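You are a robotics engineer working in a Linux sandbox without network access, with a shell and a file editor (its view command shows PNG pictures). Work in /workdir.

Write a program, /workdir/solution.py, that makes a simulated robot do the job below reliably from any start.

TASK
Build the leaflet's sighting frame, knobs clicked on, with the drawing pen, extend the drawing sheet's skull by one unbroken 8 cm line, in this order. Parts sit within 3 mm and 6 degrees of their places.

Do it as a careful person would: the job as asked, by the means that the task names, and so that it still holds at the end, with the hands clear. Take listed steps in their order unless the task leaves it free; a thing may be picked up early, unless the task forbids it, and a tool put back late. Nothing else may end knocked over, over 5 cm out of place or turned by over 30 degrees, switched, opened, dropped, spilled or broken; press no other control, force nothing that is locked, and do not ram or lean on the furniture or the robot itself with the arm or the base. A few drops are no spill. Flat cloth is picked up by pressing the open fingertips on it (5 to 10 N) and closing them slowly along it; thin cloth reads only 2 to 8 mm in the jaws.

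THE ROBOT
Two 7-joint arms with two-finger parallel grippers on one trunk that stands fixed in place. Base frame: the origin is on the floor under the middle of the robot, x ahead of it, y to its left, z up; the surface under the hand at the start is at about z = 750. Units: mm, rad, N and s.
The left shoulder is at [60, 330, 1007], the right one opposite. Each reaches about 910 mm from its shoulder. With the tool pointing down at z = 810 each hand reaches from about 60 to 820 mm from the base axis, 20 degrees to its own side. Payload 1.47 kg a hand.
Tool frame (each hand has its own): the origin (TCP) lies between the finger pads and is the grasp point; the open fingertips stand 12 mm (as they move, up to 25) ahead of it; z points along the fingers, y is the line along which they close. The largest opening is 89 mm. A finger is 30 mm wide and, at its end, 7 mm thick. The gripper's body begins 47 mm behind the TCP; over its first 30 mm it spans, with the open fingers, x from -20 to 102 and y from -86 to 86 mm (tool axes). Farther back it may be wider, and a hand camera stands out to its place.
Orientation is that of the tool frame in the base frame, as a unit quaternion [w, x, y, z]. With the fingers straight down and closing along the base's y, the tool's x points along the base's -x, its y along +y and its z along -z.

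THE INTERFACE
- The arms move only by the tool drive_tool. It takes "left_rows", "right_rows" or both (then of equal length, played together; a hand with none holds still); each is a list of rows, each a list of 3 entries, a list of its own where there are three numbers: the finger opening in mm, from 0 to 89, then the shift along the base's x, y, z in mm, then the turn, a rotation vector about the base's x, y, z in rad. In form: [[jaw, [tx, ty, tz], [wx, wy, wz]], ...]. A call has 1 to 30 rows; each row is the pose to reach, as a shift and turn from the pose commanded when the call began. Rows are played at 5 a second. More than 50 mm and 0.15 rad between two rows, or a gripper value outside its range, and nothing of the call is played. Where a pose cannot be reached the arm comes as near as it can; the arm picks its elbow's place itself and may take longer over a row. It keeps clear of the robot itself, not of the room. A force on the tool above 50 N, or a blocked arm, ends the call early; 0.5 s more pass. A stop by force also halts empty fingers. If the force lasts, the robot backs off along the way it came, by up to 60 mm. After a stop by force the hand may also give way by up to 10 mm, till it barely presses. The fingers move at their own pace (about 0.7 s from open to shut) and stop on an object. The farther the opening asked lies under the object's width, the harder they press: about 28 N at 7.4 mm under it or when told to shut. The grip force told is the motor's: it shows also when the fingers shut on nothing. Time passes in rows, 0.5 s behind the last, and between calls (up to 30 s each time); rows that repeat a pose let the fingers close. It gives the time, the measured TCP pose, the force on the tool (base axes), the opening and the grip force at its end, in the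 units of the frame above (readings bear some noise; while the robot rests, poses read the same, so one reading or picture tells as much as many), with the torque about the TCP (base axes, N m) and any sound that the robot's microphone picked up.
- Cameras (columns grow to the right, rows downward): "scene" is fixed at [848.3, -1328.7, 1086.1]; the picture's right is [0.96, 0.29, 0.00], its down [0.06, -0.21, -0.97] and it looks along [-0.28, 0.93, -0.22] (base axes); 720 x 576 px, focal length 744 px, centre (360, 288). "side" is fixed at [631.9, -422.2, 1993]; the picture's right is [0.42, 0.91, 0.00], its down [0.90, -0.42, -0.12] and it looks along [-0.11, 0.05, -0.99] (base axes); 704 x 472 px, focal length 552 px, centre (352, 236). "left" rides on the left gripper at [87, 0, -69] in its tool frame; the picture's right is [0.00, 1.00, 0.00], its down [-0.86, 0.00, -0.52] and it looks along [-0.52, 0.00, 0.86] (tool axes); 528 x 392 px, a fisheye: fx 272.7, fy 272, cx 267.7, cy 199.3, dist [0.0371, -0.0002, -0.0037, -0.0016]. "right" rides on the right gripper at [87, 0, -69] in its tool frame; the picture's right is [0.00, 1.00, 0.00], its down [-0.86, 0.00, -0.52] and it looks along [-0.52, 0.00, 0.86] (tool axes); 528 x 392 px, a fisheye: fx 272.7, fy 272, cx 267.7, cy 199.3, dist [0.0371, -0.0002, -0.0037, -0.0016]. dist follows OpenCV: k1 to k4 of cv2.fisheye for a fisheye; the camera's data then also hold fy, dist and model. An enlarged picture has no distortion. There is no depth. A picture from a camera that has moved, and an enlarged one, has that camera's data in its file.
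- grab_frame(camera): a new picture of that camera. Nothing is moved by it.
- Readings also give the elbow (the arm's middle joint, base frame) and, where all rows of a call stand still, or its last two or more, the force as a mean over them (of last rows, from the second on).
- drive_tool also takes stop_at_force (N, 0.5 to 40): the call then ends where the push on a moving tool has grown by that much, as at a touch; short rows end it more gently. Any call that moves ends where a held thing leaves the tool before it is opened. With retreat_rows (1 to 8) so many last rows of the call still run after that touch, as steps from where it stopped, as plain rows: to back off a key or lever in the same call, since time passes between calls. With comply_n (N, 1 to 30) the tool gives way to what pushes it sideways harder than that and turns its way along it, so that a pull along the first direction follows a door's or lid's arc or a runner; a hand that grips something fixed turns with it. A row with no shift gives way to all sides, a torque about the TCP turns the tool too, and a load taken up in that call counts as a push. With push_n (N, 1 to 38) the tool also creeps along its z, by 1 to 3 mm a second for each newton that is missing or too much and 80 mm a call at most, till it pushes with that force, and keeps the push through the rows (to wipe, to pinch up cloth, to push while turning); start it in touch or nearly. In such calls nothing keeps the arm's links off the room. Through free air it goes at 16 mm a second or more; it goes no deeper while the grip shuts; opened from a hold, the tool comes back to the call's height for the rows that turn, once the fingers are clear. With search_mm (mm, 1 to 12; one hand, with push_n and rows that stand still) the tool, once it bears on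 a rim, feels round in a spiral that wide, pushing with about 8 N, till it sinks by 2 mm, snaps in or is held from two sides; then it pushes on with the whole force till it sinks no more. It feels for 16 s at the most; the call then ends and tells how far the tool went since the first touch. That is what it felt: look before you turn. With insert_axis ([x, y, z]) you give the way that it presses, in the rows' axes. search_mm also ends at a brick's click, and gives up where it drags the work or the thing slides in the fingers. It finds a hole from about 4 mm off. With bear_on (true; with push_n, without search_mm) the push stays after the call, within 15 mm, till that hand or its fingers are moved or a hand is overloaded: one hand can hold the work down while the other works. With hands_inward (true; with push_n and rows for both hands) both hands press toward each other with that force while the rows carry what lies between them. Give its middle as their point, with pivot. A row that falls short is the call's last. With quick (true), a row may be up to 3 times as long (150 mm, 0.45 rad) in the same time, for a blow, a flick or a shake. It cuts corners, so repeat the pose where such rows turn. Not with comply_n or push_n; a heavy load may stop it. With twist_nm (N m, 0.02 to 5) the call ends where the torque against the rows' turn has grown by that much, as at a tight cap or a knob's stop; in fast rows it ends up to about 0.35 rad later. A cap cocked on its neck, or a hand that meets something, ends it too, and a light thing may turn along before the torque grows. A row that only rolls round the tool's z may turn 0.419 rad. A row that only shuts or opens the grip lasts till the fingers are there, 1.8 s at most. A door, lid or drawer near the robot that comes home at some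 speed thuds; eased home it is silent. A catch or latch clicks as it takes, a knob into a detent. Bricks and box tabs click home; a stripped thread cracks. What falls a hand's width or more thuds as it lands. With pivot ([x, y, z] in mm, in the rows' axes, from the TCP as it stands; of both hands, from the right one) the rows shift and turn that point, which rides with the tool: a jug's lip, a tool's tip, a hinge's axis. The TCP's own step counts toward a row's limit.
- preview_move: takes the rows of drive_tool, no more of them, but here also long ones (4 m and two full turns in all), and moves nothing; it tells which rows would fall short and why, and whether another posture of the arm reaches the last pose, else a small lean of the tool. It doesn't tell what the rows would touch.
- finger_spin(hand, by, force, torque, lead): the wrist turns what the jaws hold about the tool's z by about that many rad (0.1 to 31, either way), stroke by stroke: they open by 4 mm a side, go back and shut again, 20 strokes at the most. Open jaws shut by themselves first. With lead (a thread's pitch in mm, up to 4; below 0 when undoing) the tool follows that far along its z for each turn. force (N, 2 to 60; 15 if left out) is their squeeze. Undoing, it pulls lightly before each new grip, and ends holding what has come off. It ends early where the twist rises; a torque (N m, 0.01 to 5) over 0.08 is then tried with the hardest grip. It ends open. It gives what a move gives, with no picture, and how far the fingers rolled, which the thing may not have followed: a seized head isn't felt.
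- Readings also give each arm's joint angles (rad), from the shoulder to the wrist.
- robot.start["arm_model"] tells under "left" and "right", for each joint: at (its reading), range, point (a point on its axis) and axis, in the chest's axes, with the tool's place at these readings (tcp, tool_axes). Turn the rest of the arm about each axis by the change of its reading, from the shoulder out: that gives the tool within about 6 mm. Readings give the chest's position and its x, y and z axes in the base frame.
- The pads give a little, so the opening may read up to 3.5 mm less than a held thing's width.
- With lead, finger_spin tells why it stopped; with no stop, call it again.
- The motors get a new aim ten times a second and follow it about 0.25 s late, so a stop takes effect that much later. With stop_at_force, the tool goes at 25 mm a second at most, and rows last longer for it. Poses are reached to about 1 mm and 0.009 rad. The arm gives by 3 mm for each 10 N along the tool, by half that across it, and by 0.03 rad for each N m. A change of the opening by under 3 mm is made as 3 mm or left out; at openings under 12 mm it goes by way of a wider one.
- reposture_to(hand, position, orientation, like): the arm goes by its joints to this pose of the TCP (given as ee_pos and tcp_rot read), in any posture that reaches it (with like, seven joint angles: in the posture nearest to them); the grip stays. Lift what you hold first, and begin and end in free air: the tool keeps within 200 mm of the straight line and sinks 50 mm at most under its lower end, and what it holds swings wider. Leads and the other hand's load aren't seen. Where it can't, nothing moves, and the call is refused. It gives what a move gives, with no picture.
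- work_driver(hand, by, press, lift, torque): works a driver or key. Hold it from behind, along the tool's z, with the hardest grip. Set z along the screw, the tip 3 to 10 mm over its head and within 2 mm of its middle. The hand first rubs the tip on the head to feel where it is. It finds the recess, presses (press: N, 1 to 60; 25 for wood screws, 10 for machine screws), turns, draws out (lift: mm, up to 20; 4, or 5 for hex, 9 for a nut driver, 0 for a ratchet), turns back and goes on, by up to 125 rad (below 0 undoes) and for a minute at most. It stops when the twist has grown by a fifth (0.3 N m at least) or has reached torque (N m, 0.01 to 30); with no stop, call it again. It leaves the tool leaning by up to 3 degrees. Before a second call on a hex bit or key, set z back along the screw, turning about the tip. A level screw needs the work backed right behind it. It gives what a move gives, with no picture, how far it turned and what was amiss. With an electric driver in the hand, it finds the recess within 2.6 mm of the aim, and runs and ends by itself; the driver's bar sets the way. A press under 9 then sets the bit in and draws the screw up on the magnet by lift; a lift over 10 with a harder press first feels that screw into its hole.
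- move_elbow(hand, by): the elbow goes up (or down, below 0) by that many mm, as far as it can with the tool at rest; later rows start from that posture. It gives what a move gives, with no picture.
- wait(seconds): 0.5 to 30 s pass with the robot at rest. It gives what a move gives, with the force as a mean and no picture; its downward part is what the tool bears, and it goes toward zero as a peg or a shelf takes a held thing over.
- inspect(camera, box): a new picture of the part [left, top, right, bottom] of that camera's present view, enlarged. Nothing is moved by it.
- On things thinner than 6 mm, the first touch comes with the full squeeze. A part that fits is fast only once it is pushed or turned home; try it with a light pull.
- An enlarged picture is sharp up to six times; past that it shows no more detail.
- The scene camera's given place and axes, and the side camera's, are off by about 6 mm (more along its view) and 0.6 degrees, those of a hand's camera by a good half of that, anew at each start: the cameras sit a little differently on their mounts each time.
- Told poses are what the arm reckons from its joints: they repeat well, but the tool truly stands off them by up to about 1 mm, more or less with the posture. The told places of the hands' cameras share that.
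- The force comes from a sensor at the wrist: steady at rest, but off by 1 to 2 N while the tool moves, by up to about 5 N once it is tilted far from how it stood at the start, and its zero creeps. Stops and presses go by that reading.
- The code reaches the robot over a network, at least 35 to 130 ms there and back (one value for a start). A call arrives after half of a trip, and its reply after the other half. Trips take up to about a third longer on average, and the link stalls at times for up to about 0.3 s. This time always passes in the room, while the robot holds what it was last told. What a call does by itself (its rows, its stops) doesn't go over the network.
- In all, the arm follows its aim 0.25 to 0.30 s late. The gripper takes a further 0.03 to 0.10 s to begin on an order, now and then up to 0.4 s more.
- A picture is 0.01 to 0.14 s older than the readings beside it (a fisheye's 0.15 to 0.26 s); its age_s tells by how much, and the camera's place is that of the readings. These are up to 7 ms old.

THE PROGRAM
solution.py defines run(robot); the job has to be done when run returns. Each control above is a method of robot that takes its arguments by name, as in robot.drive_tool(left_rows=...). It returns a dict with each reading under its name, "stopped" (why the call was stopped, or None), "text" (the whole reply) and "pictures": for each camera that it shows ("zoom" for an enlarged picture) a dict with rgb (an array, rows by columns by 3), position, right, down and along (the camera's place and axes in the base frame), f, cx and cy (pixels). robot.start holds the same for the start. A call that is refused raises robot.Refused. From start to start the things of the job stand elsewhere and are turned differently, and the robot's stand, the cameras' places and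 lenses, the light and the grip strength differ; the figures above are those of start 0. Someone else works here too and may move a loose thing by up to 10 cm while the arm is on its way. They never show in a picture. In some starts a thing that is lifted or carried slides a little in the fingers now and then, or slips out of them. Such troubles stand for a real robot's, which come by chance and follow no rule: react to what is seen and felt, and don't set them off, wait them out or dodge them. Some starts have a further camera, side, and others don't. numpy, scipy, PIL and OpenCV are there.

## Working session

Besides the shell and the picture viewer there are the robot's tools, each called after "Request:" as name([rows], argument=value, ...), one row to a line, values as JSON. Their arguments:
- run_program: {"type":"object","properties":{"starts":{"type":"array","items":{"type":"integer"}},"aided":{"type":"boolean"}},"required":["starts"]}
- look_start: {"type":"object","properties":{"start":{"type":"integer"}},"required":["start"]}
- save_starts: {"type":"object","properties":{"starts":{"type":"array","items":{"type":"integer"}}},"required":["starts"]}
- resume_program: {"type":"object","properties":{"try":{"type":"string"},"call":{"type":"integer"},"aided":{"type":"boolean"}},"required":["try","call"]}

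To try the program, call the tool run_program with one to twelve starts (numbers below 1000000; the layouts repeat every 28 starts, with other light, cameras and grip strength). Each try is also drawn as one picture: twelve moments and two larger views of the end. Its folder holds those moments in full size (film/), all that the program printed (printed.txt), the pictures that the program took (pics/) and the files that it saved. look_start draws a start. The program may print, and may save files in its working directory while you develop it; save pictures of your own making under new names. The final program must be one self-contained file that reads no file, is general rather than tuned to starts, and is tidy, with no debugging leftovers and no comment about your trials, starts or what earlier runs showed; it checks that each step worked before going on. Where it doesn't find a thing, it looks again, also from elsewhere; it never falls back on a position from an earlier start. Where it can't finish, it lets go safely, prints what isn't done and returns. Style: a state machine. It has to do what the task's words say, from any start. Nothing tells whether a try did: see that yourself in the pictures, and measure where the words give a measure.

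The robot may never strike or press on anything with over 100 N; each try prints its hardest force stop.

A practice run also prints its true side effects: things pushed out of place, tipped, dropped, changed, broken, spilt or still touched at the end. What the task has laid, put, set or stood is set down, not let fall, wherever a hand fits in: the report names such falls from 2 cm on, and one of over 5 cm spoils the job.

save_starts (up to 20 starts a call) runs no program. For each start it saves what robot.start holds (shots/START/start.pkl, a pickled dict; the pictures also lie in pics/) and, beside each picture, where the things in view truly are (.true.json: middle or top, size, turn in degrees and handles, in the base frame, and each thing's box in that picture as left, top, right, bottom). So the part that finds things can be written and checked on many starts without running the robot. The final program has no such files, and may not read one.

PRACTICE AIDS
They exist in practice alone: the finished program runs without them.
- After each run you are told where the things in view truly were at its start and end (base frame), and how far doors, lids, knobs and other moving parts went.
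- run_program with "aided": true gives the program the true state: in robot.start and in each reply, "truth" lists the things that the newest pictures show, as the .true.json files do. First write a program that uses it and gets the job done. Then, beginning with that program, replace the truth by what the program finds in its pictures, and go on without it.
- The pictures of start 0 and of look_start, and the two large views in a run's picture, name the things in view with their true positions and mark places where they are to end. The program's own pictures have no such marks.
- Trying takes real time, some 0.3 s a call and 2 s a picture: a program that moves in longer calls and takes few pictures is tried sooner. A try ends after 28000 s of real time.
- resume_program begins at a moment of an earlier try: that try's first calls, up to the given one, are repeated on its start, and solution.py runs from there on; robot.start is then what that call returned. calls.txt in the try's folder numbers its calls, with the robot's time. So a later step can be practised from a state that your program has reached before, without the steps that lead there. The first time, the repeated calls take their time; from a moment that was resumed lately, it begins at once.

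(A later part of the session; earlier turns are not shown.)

```bash
cd /workdir; cat src/e_search.py src/f_arm.py
```

```text
# ---------------------------------------------------------------------------- coarse search

class TopView:
    """A picture laid out on level planes round a point of the table."""

    def __init__(self, shot, centre, reach, cell):
        self.shot, self.cell = shot, cell
        self.half = int(reach / cell) + 1
        steps = np.arange(-self.half, self.half + 1) * cell
        self.grid = np.stack(np.meshgrid(centre[0] + steps, centre[1] + steps), -1)

    def colours(self, z):
        """The colours on the plane at height z, and where it is in view."""
        points = np.dstack([self.grid, np.full(self.grid.shape[:2], z)])
        pixels = self.shot.project(points)
        return self.shot.sample(pixels), self.shot.sees_pixels(pixels)


class OutlineSearch(TopView):
    """Slides a thing's outline, and its colour if it has one, over a picture, up to `reach` from a point."""

    DIRECTIONS = 12

    def __init__(self, shot, thing, centre, reach, cell):
        super().__init__(shot, centre, reach + 1.3 * max(norm(thing.shape.points)) + 8 * cell, cell)
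        self.thing, self.centre, self.steps = thing, centre, int(reach / cell)
        self.core = thing.lattice((-0.45, 0.45)) if thing.colour else np.zeros((0, 3))
        self.planes = {}

    def plane(self, z):
        """For each direction, how clearly the colour changes that way and not across it; last, its likeness."""
        if z not in self.planes:
            colours, seen = self.colours(z)
            logs = cv2.GaussianBlur(np.log(colours + 10), (0, 0), 1.2)
            dx, dy = (np.gradient(logs, axis=k) for k in (1, 0))
            xx, xy, yy = (dx * dx).sum(2), (dx * dy).sum(2), (dy * dy).sum(2)
            change = np.array([np.sqrt(np.abs(x * x * xx + 2 * x * y * xy + y * y * yy))
                               for x, y, _ in circle(2 * self.DIRECTIONS)[:self.DIRECTIONS].tolist()])
            change = np.maximum(change - np.roll(change, self.DIRECTIONS // 2, axis=0), 0)
            layers = [*change / (change + 0.05), likeness(colours, self.thing.colour or BLACK)]
            self.planes[z] = np.where(seen, layers, np.float32(0.2))
        return self.planes[z]

    def scores(self, T, rows, columns):
        """How well the picture shows the thing when its pose T is shifted by these many cells."""
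        eye = self.shot.eye - self.cell * np.array([columns.mean(), rows.mean(), 0])
        points, along, _ = self.thing.shape.edges(apply(inverse(T), eye))
        pick = slice(None, None, max(1, len(points) // 60))
        across = np.cross(along[pick] @ T[:3, :3].T, apply(T, points[pick]) - eye)
        layers = np.rint(np.arctan2(across[:, 1], across[:, 0]) / np.pi * self.DIRECTIONS).astype(int)
        layers = [*layers % self.DIRECTIONS, *[-1] * len(self.core)]
        points = apply(T, np.vstack([points[pick], self.core]))
        ray, levels = points - eye, np.round(points[:, 2] / 4) * 4
        spots = points + ray * ((levels - points[:, 2]) / ray[:, 2])[:, None]
        firsts = np.rint((spots - self.centre)[:, :2] / self.cell).astype(int) + self.half + (columns[0], rows[0])
        cuts = [self.plane(z)[k, j:j + len(rows), i:i + len(columns)] for z, k, (i, j) in zip(levels, layers, firsts)]
        outline, core = cuts[:len(across)], cuts[len(across):]
        return sum(outline) / len(outline) * (np.sqrt(sum(core) / len(core)) if core else 1)

    def best(self, rest, yaws, count, tiles=1):
        """The best poses, with their scores, for a shape that rests as in `rest` on the centre's level.

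        A tall shape looks different across the picture and needs more than one tile.
        """
        poses = [flat(*self.centre, yaw) @ rest for yaw in yaws]
        bands = np.array_split(np.arange(-self.steps, self.steps + 1), tiles)
        scores = np.array([np.block([[self.scores(T, rows, columns) for columns in bands] for rows in bands])
                           for T in poses])
        top = scores.max(0)
        peaks = np.argwhere(top == cv2.dilate(top, np.ones((9, 9))))
        return [(top[j, i], shifted(poses[scores[:, j, i].argmax()], [*(np.array([i, j]) - self.steps) * self.cell, 0]))
                for j, i in peaks[np.argsort(-top[tuple(peaks.T)])[:count]]]


def search_colour(shot, tint, size, around, reach, count=4):
    """Points near `around`, at its height, where a spot under `size` wide stands out in a tint.

    `tint` weighs the logarithms of red, green and blue.
    """
    view = TopView(shot, around, reach, 1.5)
    colours, seen = view.colours(around[2])
    spot = cv2.GaussianBlur(np.log(colours + 10) @ np.float32(tint), (0, 0), 2.5)
    r = int(size / 2 / view.cell)
    spot = seen * (spot - cv2.dilate(spot, cv2.circle(np.zeros((2 * r + 1,) * 2, np.uint8), (r, r), r, 1)))
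    peaks = np.argwhere((spot == cv2.dilate(spot, np.ones((r, r)))) & (spot > 0.18))
    peaks = peaks[np.argsort(-spot[tuple(peaks.T)])[:count]]
    return [np.r_[view.grid[j, i], around[2]] for j, i in peaks]


class InkView(TopView):
    """A top view of the drawing sheet: where there is paper, and how dark the lines on it are."""

    def __init__(self, shot, centre, reach, others):
        super().__init__(shot, centre, reach, 0.4)
        colours, seen = self.colours(SHEET_Z)
        coarse = np.dstack([self.grid, np.full(seen.shape, SHEET_Z)])[::4, ::4]
        free = cv2.resize(shot.sees(coarse, others).astype(np.uint8), seen.shape, interpolation=cv2.INTER_NEAREST)
        seen = cv2.erode(free & seen, disc(15), borderValue=0) > 0
        blank = cv2.medianBlur(colours.astype(np.uint8), 31).astype(np.float32)
        grey = blank.mean(2)
        white = (blank[..., 0] < 1.4 * blank[..., 2]) & (grey > 0.5 * np.percentile(grey, 95))
        self.paper = seen & (cv2.erode(white.astype(np.uint8), disc(15)) > 0)
        self.no_paper = seen & ~self.paper
        self.ink = self.paper * (1 - cv2.GaussianBlur(colours.mean(2), (0, 0), 1.0) / np.maximum(grey, 1))

    def at(self, image, points):
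        """The values of one of the view's images at points of the sheet; 0 outside the view."""
        cells = ((points[..., :2] - self.grid[0, 0]) / self.cell).astype(np.float32)
        return cv2.remap(image.astype(np.float32), cells, None, cv2.INTER_LINEAR)

    def sketch(self):
        """The points of the largest drawing in view."""
        grain = np.median(np.abs(self.ink[self.paper])) if self.paper.any() else 0
        labels = cv2.connectedComponents((self.ink > max(0.03, 6 * grain)).astype(np.uint8))[1]
        lines = ((np.bincount(labels.ravel()) > 25)[labels] & (labels > 0)).astype(np.uint8)
        labels = cv2.connectedComponents(cv2.dilate(lines, disc(15)))[1] * lines
        sizes = np.bincount(labels[labels > 0], minlength=2)
        points = self.grid[labels == max(1, sizes.argmax())]
        return np.column_stack([points, np.full(len(points), SHEET_Z)])

    def shows_line(self, start, end):
        """Whether the ink runs without a gap between two points; None if too much is hidden."""
        band = strip(start, end, 3, 4)
        in_view = self.at(self.paper, band).min(1) > 0.5
        return bool(np.all(self.at(self.ink, band).max(1)[in_view] > 0.1)) if in_view.mean() > 0.9 else None


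def strip(start, end, spare, half_width):
    """A grid of points along a line, row by row across it, but for `spare` mm at either end."""
    along = unit(end - start)
    middle = start + np.arange(spare, norm(end - start) - spare, 0.3)[:, None] * along
    return middle[:, None] + np.arange(-half_width, half_width, 0.2)[:, None] * np.cross(UP, along)


def loose_end(sketch):
    """The point where a stroke of a sketch ends in the open, and its heading there."""
    def openness(point):
        near = (sketch - point)[norm(sketch - point) < 18, :2]
        return norm(near.mean(0)) - 3 * np.sqrt(np.linalg.eigvalsh(np.cov(near.T, bias=True))[0])

    end = max(sketch[::2], key=openness)
    return end, unit(end - sketch[norm(sketch - end) < 12].mean(0))


def disc(radius):
    return cv2.getStructuringElement(cv2.MORPH_ELLIPSE, (2 * radius + 1,) * 2)


# ---------------------------------------------------------------------------- arms

class ArmModel:
    """Kinematics of one arm, for postures with the elbow up and the third joint at zero."""

    FREE = [0, 1, 3, 4, 5, 6]
    STRAIGHT_ELBOW = 0.4

    def __init__(self, start, side):
        told = start['arm_model'][side]
        chest = np.eye(4)
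        chest[:3, :3], chest[:3, 3] = np.transpose(start['chest axes']), start['chest position']
        self.rest, self.limits = np.array(told['at']), np.array(told['range'])
        self.points = apply(chest, told['point'])
        self.axes = unit(np.array(told['axis']) @ chest[:3, :3].T)
        turn = Rotation.from_matrix(np.transpose(told['tool_axes'])).as_rotvec()
        self.tool = chest @ pose(told['tcp'], turn)

    def forward(self, joints):
        """The tool's pose, and a point on each joint's axis with its direction."""
        turns = Rotation.from_rotvec(self.axes * (joints - self.rest)[:, None]).as_matrix()
        T, step, points, axes = np.eye(4), np.eye(4), [], []
        for turn, point, axis in zip(turns, self.points, self.axes):
            points.append(apply(T, point))
            axes.append(T[:3, :3] @ axis)
            step[:3, :3], step[:3, 3] = turn, point - turn @ point
            T = T @ step
        return T @ self.tool, np.array(points), np.array(axes)

    def solve(self, T):
        """Joint angles for a tool pose, or None where it is out of reach."""
        out = T[:3, 3] - self.points[0]
        joints = np.array([self.axes[0, 2] * np.arctan2(out[1], out[0]), 0.2, 0, 1.6, 0, 1.3, 0])
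        now, _, axes = self.forward(joints)
        joints[6] = turn_between(now, T) @ axes[6]
        for _ in range(25):
            now, points, axes = self.forward(joints)
            miss = np.r_[(T[:3, 3] - now[:3, 3]) / 300, turn_between(now, T)]
            if np.abs(miss).max() < 1e-3:
                joints[6] = wrap(joints[6])
                return joints if self.margin(joints) > 0 else None
            slope = np.vstack([np.cross(axes, now[:3, 3] - points).T / 300, axes.T])[:, self.FREE]
            step = np.linalg.solve(slope.T @ slope + 1e-3 * np.eye(6), slope.T @ miss)
            joints[self.FREE] += step * min(1.0, 0.5 / np.abs(step).max())
        return None

    def solids(self, joints, opening):
        """The hand, wrist and forearm in a posture."""
        T, points, _ = self.forward(joints)
        return [*T @ hand_solids(opening), beam(points[3], points[4], 55, 60), beam(points[4], points[6], 55, 60)]

    def margin(self, joints):
        """How far, in rad, a posture is from joint limits and from a straight elbow or wrist."""
        return min((joints - self.limits[:, 0]).min(), (self.limits[:, 1] - joints).min(),
                   joints[3] - self.STRAIGHT_ELBOW - 0.2, joints[5] - 0.1)


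class Arm:
    """One arm with its gripper and hand camera."""

    def __init__(self, robot, side):
        self.robot, self.side = robot, side
        self.model = ArmModel(robot.start, side)
        self.reply = robot.start
        self.aim = self.tool
        self.jaw = self.opening
        self.lens = robot.start['pictures'][side]
        self.told_mount = inverse(self.model.tool) @ camera_pose(self.lens)
        self.mount = self.told_mount
        self.settled = True
        self.sounds = ''
        self.part = None            # what the jaws hold
        self.held = None            # its pose in the tool frame

    def _read(self, name):
        return np.array(self.reply[f'{self.side}_{name}'], float)

    @property
    def tool(self):
        w, x, y, z = self._read('tcp_rot')
        return pose(self._read('ee_pos'), Rotation.from_quat([x, y, z, w]).as_rotvec())

    @property
    def joints(self):
        return self._read('joint angles')

    @property
    def force(self):
        return self._read('contact_force')

    @property
    def opening(self):
        return float(self._read('gripper_width'))

    @property
    def shoulder(self):
        return self.model.points[0]

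    def load(self):
        """The solids that the hand carries, in the tool frame."""
        return [self.held @ box for box in self.part.solids] if self.part else []

    def screens(self):
        """What the held part hides from the camera."""
        return [(self.tool @ self.held, self.part.shape)] if self.part else []

    def _call(self, control, aim, **arguments):
        """Run a control; returns why it was stopped, or None."""
        self.reply = getattr(self.robot, control)(**arguments)
        self.settled = False
        self.sounds += self.reply.get('heard') or ''
        stopped = self.reply['stopped']
        self.aim = self.tool if stopped or aim is None else aim
        if self.part and self.opening < 1.5:
            raise Trouble(f'the {self.part.name} slipped out of the fingers')
        return stopped

    def follow(self, poses, **options):
        """Drive through the poses, one to a row."""
        rows = [[float(self.jaw), (T[:3, 3] - self.aim[:3, 3]).tolist(),
                 turn_between(self.aim, T).tolist()] for T in poses]
        aim = None if 'push_n' in options or 'comply_n' in options else poses[-1]
        return self._call('drive_tool', aim, **{f'{self.side}_rows': rows}, **options)

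    def move(self, T, step=30.0, **options):
        """Go straight to a pose, at `step` mm to a row or as near to that as one call allows."""
        shift, turn = T[:3, 3] - self.aim[:3, 3], turn_between(self.aim, T)
        n = int(np.clip(np.ceil(max(norm(shift) / step, norm(turn) / 0.1)), 1, 30))
        start = self.aim
        return self.follow([pose(start[:3, 3] + shift * k / n, turn * k / n) @ shifted(start, -start[:3, 3])
                            for k in range(1, n + 1)], **options)

    def go(self, T):
        """Like move, but with no call where the hand is there already."""
        return self.move(T) if norm((T - self.aim)[:3, 3]) > 1 else None

    def swing(self, start, end):
        """Follow the tool's way from one posture to another, in legs that each end in its posture."""
        postures = np.linspace(start, end, 200)
        poses = [self.model.forward(joints)[0] for joints in postures]
        rows = np.cumsum([max(norm((b - a)[:3, 3]) / 36, norm(turn_between(a, b)) / 0.11)
                          for a, b in zip(poses, poses[1:])])
        marks = 1 + np.flatnonzero(np.diff(rows.astype(int), append=-1))
        for leg in np.array_split(marks, 1 + len(marks) // 10):
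            stopped = self.follow([poses[k] for k in leg]) or self.reposture(postures[leg[-1]])
            if stopped:
                return stopped
        return None

    def reposture(self, joints):
        """Bring the elbow back to where the posture has it, with the tool in its place."""
        if np.abs(self.joints - joints).max() < 0.15:
            return None
        x, y, z, w = Rotation.from_matrix(self.aim[:3, :3]).as_quat().tolist()
        try:
            return self._call('reposture_to', self.aim, hand=self.side, position=self.aim[:3, 3].tolist(),
                              orientation=[w, x, y, z], like=joints.tolist())
        except self.robot.Refused:
            return None

    def set_jaw(self, opening):
        self.jaw = opening
        return self.follow([self.aim] * 2)

    def rest(self):
        """Let the arm come to rest; the force is then read as a mean."""
        return self._call('wait', self.aim, seconds=0.5)

    def _shot(self, picture):
        tool = camera_pose(picture) @ inverse(self.told_mount)
        return Shot(picture, tool @ self.mount, tool, self.opening)

    def _settle(self):
        if not self.settled:
            time.sleep(0.35)
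            self.settled = True

    def look(self):
        self._settle()
        return self._shot(self.robot.grab_frame(camera=self.side)['pictures'][self.side])

    def zoom(self, points, margin=10.0):
        """An enlarged picture of these points with `margin` mm round them; None if out of view."""
        view = Shot(self.lens, self.tool @ self.mount, self.tool, self.opening)
        points = np.atleast_2d(points)
        pixels = view.project(points)
        spare = (margin * self.lens['f'] / norm(points - view.eye))[:, None]
        low = np.maximum((pixels - spare).min(0), 0)
        high = np.minimum((pixels + spare).max(0), view.size)
        if np.any(high - low < 4):
            return None
        half = np.minimum(max(44, (high - low).max() / 2), view.size / 2)
        middle = np.clip((low + high) / 2, half, view.size - half)
        self._settle()
        box = np.rint(np.r_[middle - half, middle + half]).astype(int).tolist()
        return self._shot(self.robot.inspect(camera=self.side, box=box)['pictures']['zoom'])

    def calibrate(self):
        """Find how the camera sits on the hand from its view of the open fingers."""
        outline, views = finger_outline(self.opening), []
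        for side in (-1, 1):
            finger = [(x, side * (self.opening / 2 + 3), z) for x, z in ((16, 11), (-15, -18))]
            shot = self.zoom(apply(self.tool, finger), 8)
            views.append((Shot(shot.picture, self.told_mount, np.eye(4), shot.opening), outline))
        found = fit_shape(views, np.eye(4), [5, 5, 5, 0.012, 0.012, 0.012], frame=self.told_mount)
        if found.support < 0.7:
            return False
        self.mount = inverse(found.pose) @ self.told_mount
        return True
```

```bash
cd /workdir; cat src/g_bench.py src/h_plan.py
```

```text
# ---------------------------------------------------------------------------- the bench

class Bench:
    """Where everything on the table is believed to be."""

    def __init__(self):
        self.table = Thing('table', None, [upright(1500, 1500, 30)], flat(0, 0, TABLE_Z - 30))
        self.shoulders = Thing('shoulders', None, [flat(60, y, 0) @ upright(70, 70, 330) for y in (-330, 330)],
                               flat(0, 0, TABLE_Z))
        self.board = Thing('board', plate_shape(180, 115, 18), [upright(180, 115, 18)])
        self.base = Thing('base', base_shape(), [upright(100, 75, 22)])
        self.leaflet = Thing('leaflet', leaflet_shape(), [
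            upright(210, 97, 3), beam((0, -96, 0), (0, 40, 268), 16, 212), solid((-160, -40, 0), (160, 97, 200))])
        self.pen = drawing_pen()
        self.parts = [*kit(), self.pen]

    def things(self, *but):
        return [thing for thing in (self.table, self.shoulders, self.board, self.base, self.leaflet, *self.parts)
                if thing.pose is not None and thing not in but]

    def obstacles(self, *but):
        return np.array([thing.pose @ box for thing in self.things(*but) for box in thing.solids])

    def screens(self, *but):
        """The things that may hide something from a camera."""
        return [(thing.pose, thing.shape) for thing in self.things(*but) if thing.shape]

    def covers(self, plate, point):
        return np.all(np.abs(apply(inverse(plate.pose), point)[:2]) < np.diag(plate.solids[0])[:2])

    def level(self, point):
        """The height of the table, board or base at a point."""
        return TABLE_Z + max([0, *(2 * plate.solids[0][2, 2] for plate in (self.board, self.base)
                                   if self.covers(plate, point))])

    def move(self, plate, T):
        """Note where a large thing is, together with the parts that are on it."""
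        for part in self.parts:
            if part.pose is not None and plate.pose is not None and self.covers(plate, part.pose[:3, 3]):
                part.pose = T @ inverse(plate.pose) @ part.pose
        plate.pose = T

    def seat(self, part):
        return self.base.pose @ pose(part.seat)

    def free_spots(self, part):
        """Points of the bare table with room round them, the roomiest and nearest first."""
        reach = part.size
        others = self.obstacles(part, self.table)
        spots = [np.array([x, y, TABLE_Z]) for x in range(290, 531, 40) for y in range(-420, 501, 40)]
        rooms = [gaps(pose(spot) @ upright(reach, reach, 150), others).min() for spot in spots]
        ranked = sorted((norm(spot - part.pose[:3, 3]) - 8 * room, k)
                        for k, (spot, room) in enumerate(zip(spots, rooms)) if room > 15)
        found = []
        for _, k in ranked:
            if all(norm(spots[k] - other) > 100 for other in found):
                found.append(spots[k])
        return found[:5]


def corners(thing, T=None):
    return apply(thing.pose if T is None else T, thing.lattice((-1, 1)))


def pivot(part, T):
    """A level frame in the middle of a part that is in the pose T."""
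    return pose(apply(T, part.middle))


def is_near(part, T, distance):
    """Whether a part is in the pose T, give or take its symmetry, `distance` and 5 degrees."""
    apart = inverse(T) @ part.pose
    twist = 0 if part.turns == ROUND else wrap(yaw_of(apart), 2 * np.pi / part.turns)
    offset = (apply(apart, part.middle) - part.middle) * (1, 1, 0.75)
    return norm(offset) < distance and max(lean_of(apart), abs(twist)) < np.radians(5)


def hidden_share(part, T, slant, others):
    """How much of a part in the pose T other things hide from a slanted view."""
    points = corners(part, T)
    eye = points.mean(0) + 280 * unit(UP + slant)
    return np.mean([shape.hides(apply(inverse(P), points), apply(inverse(P), eye)) for P, shape in others])


def slid_poses(part, tool, T):
    """Where a part that was held in the pose T may have slid and swung to, with how far that is."""
    closing, pads = tool[:3, 1], apply(tool, (0, 0, 12))
    down = closing * closing[2] - UP
    torque = np.cross(apply(T, part.middle) - pads, down) @ closing
    swings = np.sign(torque) * np.array([0, 0.06, 0.12, 0.2, 0.28, 0.36, 0.45] if abs(torque) > 8 else [0])
    return [(shifted(pose(pads, swing * closing) @ shifted(T, -pads), slide * down), slide + 40 * abs(swing))
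            for swing in swings for slide in (0, 5, 10, 15, 20)]


SEARCH_REACH = 150.0


def set_on(part, T, point):
    """A part, turned as in the pose T, with its middle over a point and its underside level with it."""
    return shifted(T, point - [*apply(T, part.middle)[:2], apply(T, part.shape.points)[:, 2].min()])


def outline_guesses(shot, part, spot, reach, bench):
    """Poses round a spot of the table in which a picture may show a part, the likeliest first."""
    cell = min(1.5, (reach + part.size) / 60)
    search, found = OutlineSearch(shot, part, spot + 9 * UP, reach, cell), []
    for rest in part.rests:
        rest = set_on(part, rest, 0 * UP)
        tiles = 1 if corners(part, rest)[:, 2].max() * reach < 5000 else 3
        step = 7 if part.turns == ROUND and abs(rest[2, 2]) > 0.99 else min(0.3, 5 / part.size)
        for score, T in search.best(rest, np.arange(0, 2 * np.pi, step), 3, tiles):
            ray = apply(T, part.middle) - shot.eye
            floors = {bench.level(apply(T, part.middle)), min(map(bench.level, corners(part, T)))}
            found += [(score, shifted(T, ray / ray[2] * (floor - TABLE_Z - 9))) for floor in floors]
    return [T for _, T in sorted(found, key=lambda guess: -guess[0])]


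def fit_loose(shots, part, T, bench):
    """Fit a part that may rest anyhow, from a guess that is least sure along the first picture's view."""
    middle = apply(T, part.middle)
    frame = pose(middle, np.pi * unit(UP + unit(shots[0].eye - middle)))
    others = bench.screens(bench.board, bench.base)
    fit = fit_shape([(shot, part.shape) for shot in shots], T, ANYHOW, frame, others)
    core = apply(fit.pose, part.lattice((-0.5, 0, 0.5)))
    seen = [likeness(shot.sample(shot.project(core)[None])[0], part.colour)[shot.sees(core, others)] for shot in shots]
    fit.tone = np.concatenate([[0], *seen]).mean()
    return fit


def guess_poses(shots, part, spot, reach, bench):
    """The poses round a spot of the table in which two pictures are most likely to show a part."""
    fits = [fit_loose(order, part, T, bench) for order in (shots, shots[::-1])
            for T in outline_guesses(order[0], part, spot, reach, bench)[:20]]
    fits = [fit for fit in fits if gaps(pivot(part, fit.pose) @ upright(1, 1, 1), bench.obstacles()).min() > 0]
    return sorted(fits, key=lambda fit: -fit.evidence)


def square(centre, half):
    return centre + half * np.array([(1, 1, 0), (1, -1, 0), (-1, 1, 0), (-1, -1, 0)])


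def best_fit(shots, shape, guesses, prior, others=()):
    fits = [fit_shape([(shot, shape) for shot in shots], T, prior, others=others) for T in guesses]
    return max(fits, key=lambda fit: fit.support)


# ---------------------------------------------------------------------------- planning

JAW_PLAY = 14.0         # how much wider than a part the jaws open to take it
TIGHT_PLAY = 8.0        # the same for a part that lies, and for letting go
WIDE_OPEN = 88.0
HOVER = 22.0            # how far over the frame a part is held while it is lined up
RISE = 70.0             # how far over a part the hand stops to look at it


def strain(arm, T, rise, opening, obstacles):
    """How awkward it is to come straight down to T from `rise` over it; infinite if impossible."""
    hand = T @ hand_solids(opening)
    if gaps(hand, obstacles).min() < 0.5:
        return np.inf
    postures = []
    for dz in (rise, 0):
        postures.append(arm.model.solve(raised(T, dz)))
        if postures[-1] is None:
            return np.inf
    path = [flat(0, 0, dz) @ hand for dz in np.arange(15, rise + 15, 15)]
    room = gaps(np.concatenate([*path, arm.model.solids(postures[-1], opening)]), obstacles)
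    if room.min() < 0.5:
        return np.inf
    return (2 * np.exp(-room / 8).sum() + 3 * np.exp(-min(map(arm.model.margin, postures)) / 0.15)
            + 0.03 * norm(turn_between(arm.aim, T)))


def turned_poses(T, turns):
    return [T @ pose(turn=UP * 2 * np.pi * k / turns) for k in range(turns)]


def easiest(arm, poses, grip, rise, opening, obstacles):
    """Of several poses of a part, the one that is easiest to come down to, with its strain."""
    strains = [strain(arm, T @ grip, rise, opening, obstacles) for T in poses]
    return poses[np.argmin(strains)], min(strains)


def outlook(arm, point, distance, obstacles, slant=(0, 0, 0), bearing=(0.1, 0, 0)):
    """A tool pose from which the camera looks down at a point, or None.

    `slant` moves the camera off the vertical; `bearing` turns the point off the picture's middle.
    """
    inward = unit((arm.shoulder - point) * (1, 1, 0))
    for lean in np.arange(0, 1.3, 0.25):
        back = unit(UP + slant + lean * inward)
        camera = pose(point + distance * back, np.pi * unit(np.cross(UP + back, (0, 1, 0))))
        poses = [T @ inverse(pose(turn=bearing)) for T in turned_poses(camera, 8)]
        T, cost = easiest(arm, poses, inverse(arm.mount), 0, WIDE_OPEN, obstacles)
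        if cost < 1.5:
            return T @ inverse(arm.mount)
    return None


def within_reach(arm, T):
    """The posture for T, drawn toward the shoulder as far as it takes to be reached."""
    inward = unit((arm.shoulder - T[:3, 3]) * (1, 1, 0))
    postures = (arm.model.solve(shifted(T, distance * inward)) for distance in range(0, 200, 20))
    return next((joints for joints in postures if joints is not None), None)


def find_route(arm, goal, obstacles):
    """Two postures: the hand goes straight to the first, by the joints to the second, then
    straight to the goal."""
    carried = np.array([*hand_solids(max(arm.opening, arm.jaw)), *arm.load()])

    def straight_is_clear(end, posture):
        via = arm.model.forward(posture)[0]
        steps = np.linspace(end, via, 2 + int(norm((via - end)[:3, 3]) / 15))
        needed = np.minimum(gaps(end @ carried, obstacles) - 1, 8)
        return np.all(gaps([T @ carried for T in steps], obstacles) >= needed)

    for z in np.arange(min(arm.aim[2, 3], goal[2, 3]), 1250, 20):
        first, second = (within_reach(arm, at_height(T, max(z, T[2, 3]))) for T in (arm.aim, goal))
        first = arm.joints if first is None else first
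        if second is None:
            continue
        swept = [box for q in np.linspace(first, second, 40)
                 for box in (*arm.model.solids(q, 0)[-2:], *arm.model.forward(q)[0] @ carried)]
        if gaps(swept, obstacles).min() > 20 and straight_is_clear(arm.aim, first) and straight_is_clear(goal, second):
            return first, second
    raise Trouble(f'there is no free way for the {arm.side} arm')


# ---------------------------------------------------------------------------- choosing a grip

@dataclass
class Way:
    """How a part gets from where it is to where it goes next."""
    starts: list                    # its equivalent poses; once an arm is chosen, the best alone
    grip: np.ndarray                # the tool in its frame
    width: float
    play: float
    cost: float
    arm: Arm = None
    end: np.ndarray = None
    purpose: str = 'lay'            # or 'seat', or 'draw'


def stands(part):
    return lean_of(part.pose) < 0.35


def low_grip(point, depth, width, yaw, pitch, roll):
    """A tool pose with `point` between the pads, whose lowest corners reach `depth` under it."""
    slope = abs(np.sin(pitch))
    aside = max(0.0, 15 - depth / (2 * slope + 1e-6))
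    behind = (depth - (16 - aside) * slope) / np.cos(pitch)
    return hand_down(point, yaw, pitch, roll) @ pose((np.sign(pitch) * aside, 0, behind - fingertip(width)))


def lying_picks(part, T, pitches=(0.0, 0.15, -0.15, 0.35, -0.35, 0.6, -0.6, 0.85, 1.1)):
    """Grips across a part that lies in the pose T."""
    half, axes = np.diag(part.solids[0])[:3], T[:3, :3].T
    across, upward = sorted(np.delete([0, 1, 2], np.argmax(half + UP)), key=lambda k: abs(axes[k, 2]))
    closing, rolls = axes[across], (0.0,)
    if part.turns == ROUND:
        closing, rolls = unit(np.cross(axes[2], UP)), (0.0, 0.08, -0.08, 0.15, -0.15)
    found, width = [], 2 * half[across]
    for (rank, hold), way, pitch, roll in product(enumerate(part.holds), (closing, -closing), pitches, rolls):
        depth = half[upward] - 1.2 - abs(roll) * (width / 2 + TIGHT_PLAY / 2 + 7.5)
        tool = low_grip(apply(T, hold), depth, width, np.arctan2(-way[0], way[1]), pitch, roll + np.arcsin(way[2]))
        found.append(Way([T], inverse(T) @ tool, width, TIGHT_PLAY, 0.2 * rank + 0.8 * abs(pitch) + 5 * abs(roll)))
    return found


def picks(part):
    if not stands(part):
        return lying_picks(part, part.pose)
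    poses = turned_poses(part.pose, part.turns)
    return [Way(poses, grip, part.width, JAW_PLAY, 0.1 * rank) for rank, grip in enumerate(part.grips)]


def reachable(ways, arms, obstacles):
    """The picks that an arm can make, the easiest first.  The first arm is preferred."""
    found = []
    for (rank, arm), way in product(enumerate(arms), ways):
        start, cost = easiest(arm, way.starts, way.grip, RISE, way.width + way.play, obstacles)
        if cost < np.inf:
            found.append(replace(way, starts=[start], arm=arm, cost=way.cost + cost + 0.3 * rank))
    return sorted(found, key=lambda way: way.cost)


def best_way(ways, ends, rise, obstacles):
    """Of the reachable picks, the best that also reaches one of the poses `ends`; else None."""
    best = None
    for way in ways if ends else ():
        if best and way.cost > best.cost - 0.3:
            break
        end, cost = easiest(way.arm, ends, way.grip, rise, way.width + TIGHT_PLAY, obstacles)
        if way.cost + cost < (best.cost if best else np.inf):
            best = replace(way, end=end, cost=way.cost + cost)
    return best


def poses_on(spots, part, T):
    """A part over each spot of the table, turned all ways, lying or standing as in the pose T."""
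    lowest = corners(part, T)[:, 2].min()
    centred = shifted(T, [*-apply(T, part.middle)[:2], -lowest])
    return [flat(*spot, yaw) @ centred for spot in spots for yaw in np.arange(8) * np.pi / 4]


def plan_way(bench, part, arms):
    """A way to a part's seat; else one that stands it up; else one to where that can be done."""
    obstacles = bench.obstacles(part)
    ways = reachable(picks(part), arms, obstacles)
    if stands(part) or part.height > 50:
        seats = turned_poses(raised(bench.seat(part), part.fall), part.turns)
        way = best_way(ways, seats, lift_off(part), obstacles)
        if way:
            return replace(way, purpose='seat')
    spots = bench.free_spots(part)
    way = best_way(ways, poses_on(spots, part, STANDING), RISE, obstacles)
    if way is None:
        ends = [T for T in poses_on(spots, part, part.pose) if reachable(steepest(part, T), arms, obstacles)]
        way = best_way(ways, ends, RISE, obstacles)
    return way


def steepest(part, T):
    """The picks of a lying part that come most nearly from its top."""
    return [way for way in lying_picks(part, T, (1.1,)) if way.grip[2, 2] < 0][:1]


def lift_off(part):
    """How far the hand rises from a part's seat to be clear of the frame."""
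    return max(60, part.entry + HOVER - part.fall)


# ---------------------------------------------------------------------------- the line

LINE_LENGTH = 82.5      # with a little to spare, and 1 mm of it on the sketch


def writing_poses(T, point):
    """The pen, which lies as in the pose T, stood upright on a point and turned all ways."""
    axis = T[:3, 2]
    stood = pose(turn=unit(np.cross(axis, UP)) * np.arccos(axis[2])) @ shifted(T, -T[:3, 3])
    return [flat(*point, yaw) @ stood for yaw in np.arange(24) * np.pi / 12]


def plan_pen_way(bench, arms, home, drawn):
    """A grip on the pen that can write with it, or once that is done put it back at `home`."""
    pen, obstacles = bench.pen, bench.obstacles(bench.pen)
    ways = reachable(picks(pen), arms, obstacles)
    if drawn:
        return best_way(ways, turned_poses(home, 36), RISE, obstacles)
    way = best_way(ways, writing_poses(pen.pose, np.r_[home[:2, 3], SHEET_Z]), 30, obstacles)
    return way and replace(way, purpose='draw')


def plan_lines(sketch, view):
    """Lines that carry on a sketch's loose end over blank paper, the least bent first."""
    end, heading = loose_end(sketch)
    start, lines = end - heading, []
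    for bend in sorted(np.arange(-1.2, 1.21, 0.2), key=abs):
        finish = start + apply(pose(turn=UP * bend), LINE_LENGTH * heading)
        crosses = norm(strip(start, finish, 8, 0.2)[::5, :1] - sketch[::4]).min() < 3
        if not crosses and not view.at(view.no_paper, strip(start, finish, -8, 8)).any():
            lines.append((start, finish))
    return lines


def plan_stroke(arm, lying_pose, lines, obstacles):
    """The best of the lines and the pen's pose at its start; None if none can be drawn.

    The pen is drawn nearly along the jaws' closing line: across it, it would swivel in the pads.
    """
    grip, best, least = inverse(arm.held), None, np.inf
    for rank, (start, end) in enumerate(lines):
        for T in writing_poses(lying_pose, start):
            askew = norm(np.cross((T @ grip)[:3, 1], unit(end - start)))
            cost = 0.2 * rank + askew
            if askew < 0.4 and cost < least:
                cost += sum(strain(arm, shifted(T, way) @ grip, 30, arm.opening, obstacles) for way in (0, end - start))
                if cost < least:
                    best, least = ((start, end), T), cost
    return best
```

```bash
cd /workdir; cat src/j_job.py
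```

```text
# ---------------------------------------------------------------------------- the job

GOOD_FIT = 0.4
MAX_SETBACKS = 8        # for any one part
PEN_PRESS = 2.3         # how far under the paper the pen is aimed, which gives about 3.5 N

# How far a pose may be off, along and about the axes, when it is fitted anew.
ON_A_TOP = (3, 3, 0.5, 0.002, 0.002, 0.03)
IN_A_SLOT = (2, 2, 0.3, 0.025, 0.005, 0.02)
ANYHOW = (2.5, 2.5, 8, 0.1, 0.1, 0.05)
IN_THE_JAWS = (1.5, 0.15, 3, 0.0012, 0.02, 0.0012)
SLID_DOWN = (0.2, 0.15, 3, 0.0012, 0.004, 0.0012)


class Job:
    """The state machine.  Each state is a method that returns the next state, or None at the end."""

    def __init__(self, robot):
        self.robot = robot
        self.arms = [Arm(robot, 'right'), Arm(robot, 'left')]       # the working arm comes first
        self.parked = False                                         # whether the other is out of the way
        self.bench = Bench()
        self.part = self.way = self.home = None
        self.lines = []                                             # where the pen's line may go
        self.drawn = False
        self.setbacks = 0
        self.lean = np.zeros(3)                                     # how far the part's mate stands off its place

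    def run(self):
        state = self.calibrate
        while state:
            try:
                state = state()
            except (Trouble, self.robot.Refused) as trouble:
                print(f'Setback: {trouble}')
                self.setbacks += 1
                state = self.recover if self.setbacks <= MAX_SETBACKS else self.give_up

    # ------------------------------------------------------------------ getting about

    @property
    def arm(self):
        return self.arms[0]

    def travel(self, arm, goal):
        """Take a hand, and what it holds, to a pose by a free way."""
        other = self.arms[arm is self.arm]
        obstacles = [*self.bench.obstacles(), *other.model.solids(other.joints, other.opening)]
        start, end = find_route(arm, goal, np.array(obstacles))
        if arm.go(arm.model.forward(start)[0]) or arm.swing(start, end) or arm.go(goal):
            raise Trouble(f'the {arm.side} arm was stopped on its way')

    def park(self, arm):
        side = np.sign(arm.shoulder[1])
        self.travel(arm, hand_down((150, 700 * side, 1150), 0.4 * side))

    def take_turn(self, arm):
        """Make `arm` the working one, with the other parked at its side."""
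        if arm is not self.arm:
            self.arms.reverse()
            self.parked = False
        if not self.parked:
            self.park(self.arms[1])
            self.parked = True

    def view(self, points, distance, **how):
        """An enlarged picture of some points from above; None if the camera cannot get there."""
        goal = outlook(self.arm, np.mean(points, axis=0), distance, self.bench.obstacles(), **how)
        if goal is None:
            return None
        self.travel(self.arm, goal)
        return self.arm.zoom(points)

    # ------------------------------------------------------------------ finding things

    def calibrate(self):
        for arm in self.arms:
            arm.go(at_height(arm.aim, max(arm.aim[2, 3], 1090)))
            if not arm.calibrate():
                raise Trouble(f'the {arm.side} camera does not show its fingers')
        return self.survey

    def survey(self):
        """Look over the table with both hands and find the board, the base and the leaflet."""
        bench, shots, first = self.bench, {}, self.part is None
        self.parked = False
        for arm in self.arms:
            self.travel(arm, hand_down((400, 170 if arm.side == 'left' else -220, 1090), 0.0, 0.35))
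            shots[arm.side] = arm.look()
        self.find_large(bench.board, shots['left'], 100, 300, range(-180, 0, 2))
        self.find_large(bench.base, shots['right'], -150, 330, range(0, 360, 3))
        self.find_large(bench.leaflet, shots['right'], -600, 220, range(-110, -70, 2))
        if first:
            self.find_parts(shots['left'], shots['right'])
        return self.use if self.arm.part else self.choose

    def find_large(self, thing, shot, y, reach, degrees):
        """Find one of the large things in an overview; one that was found before may have been moved."""
        centre, yaws, known = np.array([400, y, TABLE_Z]), np.radians(degrees), thing.pose is not None
        if known:
            centre, reach, yaws = thing.pose[:3, 3], 130, yaw_of(thing.pose) + np.radians(range(-45, 46, 3))
        others = [*self.bench.screens(thing), *self.arm.screens()]
        guesses = [T for _, T in OutlineSearch(shot, thing, centre, reach, 3).best(STANDING, yaws, 4)]
        found = best_fit([shot], thing.shape, guesses, ON_A_TOP, others)
        if known and best_fit([shot], thing.shape, [thing.pose], np.divide(ON_A_TOP, 3), others).support > found.support - 0.06:
            return
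        if found.support < GOOD_FIT:
            raise Trouble(f'the {thing.name} was not found')
        self.bench.move(thing, levelled(found.pose, TABLE_Z))

    def find_parts(self, left, right):
        """Take the parts to be in their places on the board; the small ones may stand beside it."""
        bench, board = self.bench, self.bench.board
        parts = [part for part in bench.parts if part.slot]
        board.pose = max(turned_poses(board.pose, 2), key=lambda T: sum(
            best_fit([left], part.shape, [T @ pose(part.slot)], IN_A_SLOT).support for part in parts[:3]))
        for part in parts:
            part.pose = board.pose @ pose(part.slot)
            if part.tint is None or any(search_colour(shot, part.tint, 1.8 * part.height, apply(part.pose, part.middle),
                                                      10 + part.height) for shot in (left, right)):
                continue
            spots = search_colour(right, part.tint, 1.8 * part.height, [400, -150, TABLE_Z] + part.middle, 330)
            spots = [spot for spot in spots if not bench.covers(board, spot)]
            part.pose = flat(*spots[0][:2], TABLE_Z) if spots else None

    def search(self):
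        """Look for a part whose place is not known: where it was last seen, then all over the table."""
        part, bench = self.part, self.bench
        spots = [np.array([x, y, TABLE_Z]) for x in (370, 650) for y in (-420, -160, 100, 360)]
        near = np.array([600, -50, TABLE_Z]) if part.last_seen is None else np.r_[part.last_seen[:2], TABLE_Z]
        for slant in ((0, 0, 0), (0.3, 0.3, 0)):
            for spot in [near, *sorted(spots, key=lambda spot: norm(spot - near))]:
                self.take_turn(min(self.arms, key=lambda arm: norm(spot - arm.shoulder) - 200 * (arm is self.arm)))
                shot = self.view(square(spot, SEARCH_REACH), 340, slant=slant)
                guesses = guess_poses(shot, part, spot, bench) if shot else []
                part.pose = self.confirm(guesses) if guesses else None
                if part.pose is not None:
                    return self.check if part.slot and is_near(part, bench.seat(part), 3) else self.choose
        print(f'The {part.name} cannot be found.')
        return self.give_up

    def confirm(self, guesses):
        """Look closely at guesses of the part's pose, and at the best from a second side; None if all fail."""
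        part, others, looks = self.part, self.bench.screens(), []
        for T in guesses:
            shot = self.arm.zoom(corners(part, T))
            if shot:
                looks.append((fit_shape([(shot, part.shape)], T, ON_A_TOP, pivot(part, T), others), shot))
        level, shot = max(looks, key=lambda look: look[0].evidence, default=(Fit(None, 0, 0), None))
        if level.evidence < GOOD_FIT - 0.1:
            return None
        T, views = level.pose, [(shot, part.shape)]
        sides = circle(6) * 0.5 + unit(shot.eye - T[:3, 3]) * (1, 1, 0)
        for slant in sorted(sides, key=lambda slant: hidden_share(part, T, slant, others)):
            second = self.view(corners(part, T), 280, slant=slant)
            if second:
                views.append((second, part.shape))
                break
        level, free = (fit_shape(views, T, prior, pivot(part, T), others) for prior in (ON_A_TOP, ANYHOW))
        found = free if free.support > level.support + 0.04 else level
        return found.pose if found.evidence > GOOD_FIT + 0.1 else None

    # ------------------------------------------------------------------ taking a part

    def choose(self):
        """Pick the next part, and the arm and grip that suit both its place and where it goes."""
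        bench = self.bench
        part = next((part for part in bench.parts if not part.done), None)
        if part is not self.part:
            self.part, self.setbacks = part, 0
        if part is None:
            return self.withdraw
        if part.pose is None:
            return self.search
        if part is bench.pen:
            self.way = plan_pen_way(bench, self.arms, part.pose if self.home is None else self.home, self.drawn)
        else:
            self.way = plan_way(bench, part, self.arms)
        if self.way is None:
            raise Trouble(f'there is no way to take the {part.name}')
        part.pose = self.way.starts[0]
        self.take_turn(self.way.arm)
        return self.approach

    def approach(self):
        """Hover over the part and see exactly where it is."""
        arm, part, T = self.arm, self.part, self.part.pose
        hover = raised(T @ self.way.grip, RISE)
        aside = hover[:3, 1] * np.sign(hover[:3, 1] @ (arm.shoulder - hover[:3, 3]))
        self.travel(arm, shifted(hover, part.peek * aside))
        if arm.jaw < WIDE_OPEN:
            arm.set_jaw(WIDE_OPEN)
        views, others = [(arm.zoom(corners(part)), part.shape)], self.bench.screens(part)
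        if lean_of(T) > 0.02:
            found = fit_shape(views, T, (2, 2, 0.5, 0.01, 0.01, 0.02), pivot(part, T), others)
            part.pose = found.pose
        else:
            found = fit_shape(views, T, (5, 5, 0.3, 0, 0, 0) if part.tint else IN_A_SLOT, others=others)
            foot = apply(found.pose, 0 * UP if part.peek else part.middle)
            part.pose = flat(*foot[:2], T[2, 3], yaw_of(found.pose))
        if found.support < GOOD_FIT:
            raise Trouble(f'the {part.name} is not where it was')
        return self.grasp

    def grasp(self):
        arm, part, way = self.arm, self.part, self.way
        goal = part.pose @ way.grip
        arm.set_jaw(way.width + way.play)
        arm.move(raised(goal, 40))
        if arm.move(goal, 10, stop_at_force=4):
            if (arm.tool - goal)[2, 3] > 3:
                raise Trouble(f'the fingers met something beside the {part.name}')
            arm.move(raised(arm.aim, 1))
        arm.set_jaw(0)
        if not -3.5 < arm.opening - way.width < 1.5:
            raise Trouble(f'the fingers missed the {part.name}')
        if part is self.bench.pen and self.home is None:
            self.home = part.pose
        arm.part, arm.held = part, shifted(inverse(way.grip), apply(inverse(arm.tool), goal[:3, 3]) * (1, 0, 1))
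        part.pose = None
        if arm.move(raised(arm.aim, 30), 10):
            raise Trouble(f'the {part.name} does not come free')
        return self.use

    def use(self):
        """Go on with the held part."""
        if self.way.purpose == 'seat':
            return self.carry
        if self.way.purpose == 'draw':
            return self.draw if self.lines else self.read_sketch
        return self.lay

    def measure_held(self, close_up=None):
        """See how the part lies in the jaws, in case that it has slid."""
        arm, part = self.arm, self.part
        whole = arm.zoom(corners(part, arm.tool @ arm.held), 15)
        shape, prior = part.in_jaws or part.shape, SLID_DOWN if part.name == 'knob' else IN_THE_JAWS
        views = [(whole, shape)]
        fits = [(fit_shape(views, T, prior, whole.tool), far)
                for T, far in slid_poses(part, whole.tool, whole.tool @ arm.held)]
        found = max(fits, key=lambda fit: fit[0].support - 0.002 * fit[1])[0]
        if close_up:
            found = fit_shape([*views, (close_up, shape)], found.pose, prior, whole.tool)
        if found.support < GOOD_FIT:
            raise Trouble(f'the {part.name} is not in the jaws as it was')
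        arm.held = inverse(whole.tool) @ found.pose

    def let_go(self, rise):
        arm, part = self.arm, self.part
        part.pose, arm.part = arm.tool @ arm.held, None
        arm.set_jaw(self.way.width + TIGHT_PLAY)
        arm.move(raised(arm.aim, rise), 20)

    def lay(self):
        """Set the held part down at the end of its way."""
        arm, part, end = self.arm, self.part, self.way.end
        goal = end @ inverse(arm.held)
        self.travel(arm, raised(goal, 35))
        arm.move(raised(goal, -6), 5, stop_at_force=3)
        if (arm.tool - goal)[2, 3] > 12:
            raise Trouble(f'something is in the way of the {part.name}')
        self.let_go(RISE)
        part.pose = end
        return self.check if part is self.bench.pen else self.choose

    # ------------------------------------------------------------------ seating a part

    def seat(self):
        """The held part's pose in its seat, turned as its way has it."""
        seat = self.bench.seat(self.part)
        return min(turned_poses(seat, self.part.turns), key=lambda T: norm(turn_between(T, self.way.end)))

    def goal(self):
        """Where the tool has to be for the held part to sit in its seat."""
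        return shifted(self.seat(), self.lean) @ inverse(self.arm.held)

    def carry(self):
        self.lean = np.zeros(3)
        self.travel(self.arm, raised(self.goal(), self.part.entry + HOVER))
        return self.align

    def align(self):
        """See how the part lies in the jaws and where its seat is, and line them up."""
        arm, part, bench, base = self.arm, self.part, self.bench, self.bench.base
        eye = (arm.tool @ arm.mount)[:3, 3]
        mate = min(part.mates, key=lambda mate: norm(mate.pose[:3, 3] - eye), default=None)
        mouth = apply(mate.pose, UP * (mate.height - 8)) if mate else apply(self.seat(), UP * part.entry)
        close = arm.zoom([mouth, mouth + HOVER * UP], 18)
        self.measure_held(close)
        views = [(shot, base.shape) for shot in (arm.zoom(corners(base), 5), close) if shot]
        found = fit_shape(views, base.pose, (2, 2, 0.2, 0.001, 0.001, 0.015),
                          others=[*bench.screens(base), *arm.screens()])
        if found.support < GOOD_FIT:
            raise Trouble('the base is not where it was')
        bench.move(base, levelled(found.pose, TABLE_Z))
        if len(part.mates) == 1:
            found = fit_shape([(close, mate.shape)], mate.pose, (1, 1, 0.3, 0.003, 0.003, 0.01), pose(mouth),
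                              [*bench.screens(mate), *arm.screens()])
            if found.support > GOOD_FIT:
                top = UP * (mate.height - 8)
                self.lean = (apply(found.pose, top) - apply(bench.seat(mate), top)) * (1, 1, 0)
        arm.move(raised(self.goal(), part.entry + 2), 10)
        return self.insert

    def insert(self):
        """Lower the part until it touches; where it lands on a rim, feel round for the opening."""
        arm, part, goal = self.arm, self.part, self.goal()
        arm.sounds = ''
        for feel in (True, True, False):
            arm.move(raised(goal, part.fall or -3), 5, stop_at_force=5)
            short = (arm.tool - goal)[2, 3] - part.fall
            if short < (7.5 if part.name == 'knob' else 3.5):
                return self.release
            if feel:
                arm.follow([arm.aim] * 2, push_n=8, search_mm=3, insert_axis=[0, 0, -1])
                arm.move(at_height(goal, arm.tool[2, 3] + 1))
        raise Trouble(f'the {part.name} stops {short:.0f} mm short of its seat')

    def release(self):
        self.let_go(lift_off(self.part))
        self.part.pose = shifted(self.seat(), self.lean)
        return self.press if self.part.name == 'knob' else self.check

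    def press(self):
        """Push a knob home with the closed fingertips, taking out the arm's sideways give."""
        arm, part = self.arm, self.part
        touch = hand_down((0, 0, part.height + fingertip(0)))
        touch = easiest(arm, turned_poses(part.pose, ROUND), touch, 40, 0, self.bench.obstacles(part))[0] @ touch
        arm.set_jaw(0)
        self.travel(arm, raised(touch, 12))
        arm.move(raised(touch, -4), 4, stop_at_force=3)
        for _ in range(16):
            if 'snap' in arm.sounds or arm.force[2] > 42:
                break
            arm.move(shifted(arm.aim, [*(touch - arm.tool)[:2, 3], -np.clip(0.3 * (48 - arm.force[2]), 1, 3)]))
        arm.move(raised(touch, 40), 4)
        if 'snap' not in arm.sounds:
            raise Trouble('the knob did not click')
        return self.check

    def check(self):
        """See that the part is where it belongs."""
        arm, part, bench = self.arm, self.part, self.bench
        arm.set_jaw(WIDE_OPEN)
        found = fit_shape([(arm.zoom(corners(part)), part.shape)], part.pose, (1.5, 1.5, 1.5, 0.015, 0.015, 0.03),
                          pivot(part, part.pose), bench.screens(part))
        placed, part.pose = part.pose, found.pose
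        if found.support < GOOD_FIT or not is_near(part, placed, 15 if part is bench.pen else 3):
            raise Trouble(f'the {part.name} is not in its place')
        part.pose, part.done = placed, True
        return self.choose

    # ------------------------------------------------------------------ drawing

    def read_sheet(self, centre, reach, side=1):
        """A top view of the sheet round a point, taken past the held pen; None if there is none."""
        centre = np.r_[centre[:2], SHEET_Z]
        shot = self.view(square(centre, reach), 270, bearing=(0.15, 0.4 * side, 0))
        return InkView(shot, centre, reach, self.arm.screens()) if shot else None

    def read_sketch(self):
        """Find the sketch round the pen's place, and the lines that could extend it."""
        for offset, side in product([0 * UP, *140 * circle(6)], (1, -1)):
            wide = self.read_sheet(self.home[:3, 3] + offset, 130, side)
            sketch = wide.sketch() if wide else ()
            close = self.read_sheet(sketch.mean(0), 70, side) if len(sketch) > 500 else None
            sketch = close.sketch() if close else ()
            self.lines = plan_lines(sketch, wide) if len(sketch) > 500 else []
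            if self.lines:
                return self.draw
        raise Trouble('the sketch was not found')

    def draw(self):
        """Stand the pen on the sketch and draw the line in one stroke."""
        arm = self.arm
        stroke = plan_stroke(arm, self.way.starts[0], self.lines, self.bench.obstacles())
        if stroke is None:
            raise Trouble('the pen cannot be brought to the sketch')
        (start, end), T = stroke
        self.travel(arm, raised(T @ inverse(arm.held), 30))
        self.measure_held()
        goal = T @ inverse(arm.held)
        arm.move(raised(goal, 8), 10)
        arm.rest()
        unloaded = arm.force[2]
        arm.move(raised(goal, -8), 1, stop_at_force=2)
        goal = at_height(goal, arm.tool[2, 3] - PEN_PRESS)
        arm.move(goal)
        arm.rest()
        if arm.force[2] - unloaded < 1.5:
            raise Trouble('the pen does not bear on the paper')
        self.lines = [(start, end)]
        arm.move(shifted(goal, end - start), 1)
        arm.move(raised(arm.aim, 30), 6)
        return self.check_line

    def check_line(self):
        """See that the line has no gap; else it is gone over again."""
        (start, end), = self.lines
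        views = (self.read_sheet((start + end) / 2, 55, side) for side in (1, -1))
        verdicts = (view.shows_line(start, end) for view in views if view)
        if next((verdict for verdict in verdicts if verdict is not None), True) is False:
            raise Trouble('the line has a gap')
        self.drawn = True
        home = easiest(self.arm, turned_poses(self.home, 36), inverse(self.arm.held), RISE,
                       self.way.width + TIGHT_PLAY, self.bench.obstacles())[0]
        self.way = replace(self.way, purpose='lay', end=home)
        return self.lay

    # ------------------------------------------------------------------ setbacks and endings

    def recover(self):
        """Get clear, and forget where the part was unless it is still held."""
        arm, part = self.arm, self.part
        if part is None:
            return self.calibrate
        if arm.part and arm.opening < 1.5:
            part.last_seen, arm.part = apply(arm.tool @ arm.held, part.middle), None
        elif part.pose is not None:
            part.last_seen, part.pose = apply(part.pose, part.middle), None
        if not arm.part:
            arm.set_jaw(min(WIDE_OPEN, arm.opening + TIGHT_PLAY))
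        arm.move(raised(arm.aim, np.clip(1000 - arm.aim[2, 3], 0, 150)), 10)
        if not arm.part:
            arm.set_jaw(WIDE_OPEN)
        return self.survey

    def give_up(self):
        print('Not done:', ', '.join(part.name for part in self.bench.parts if not part.done))
        return None

    def withdraw(self):
        self.park(self.arm)
        return None


def run(robot):
    Job(robot).run()
```

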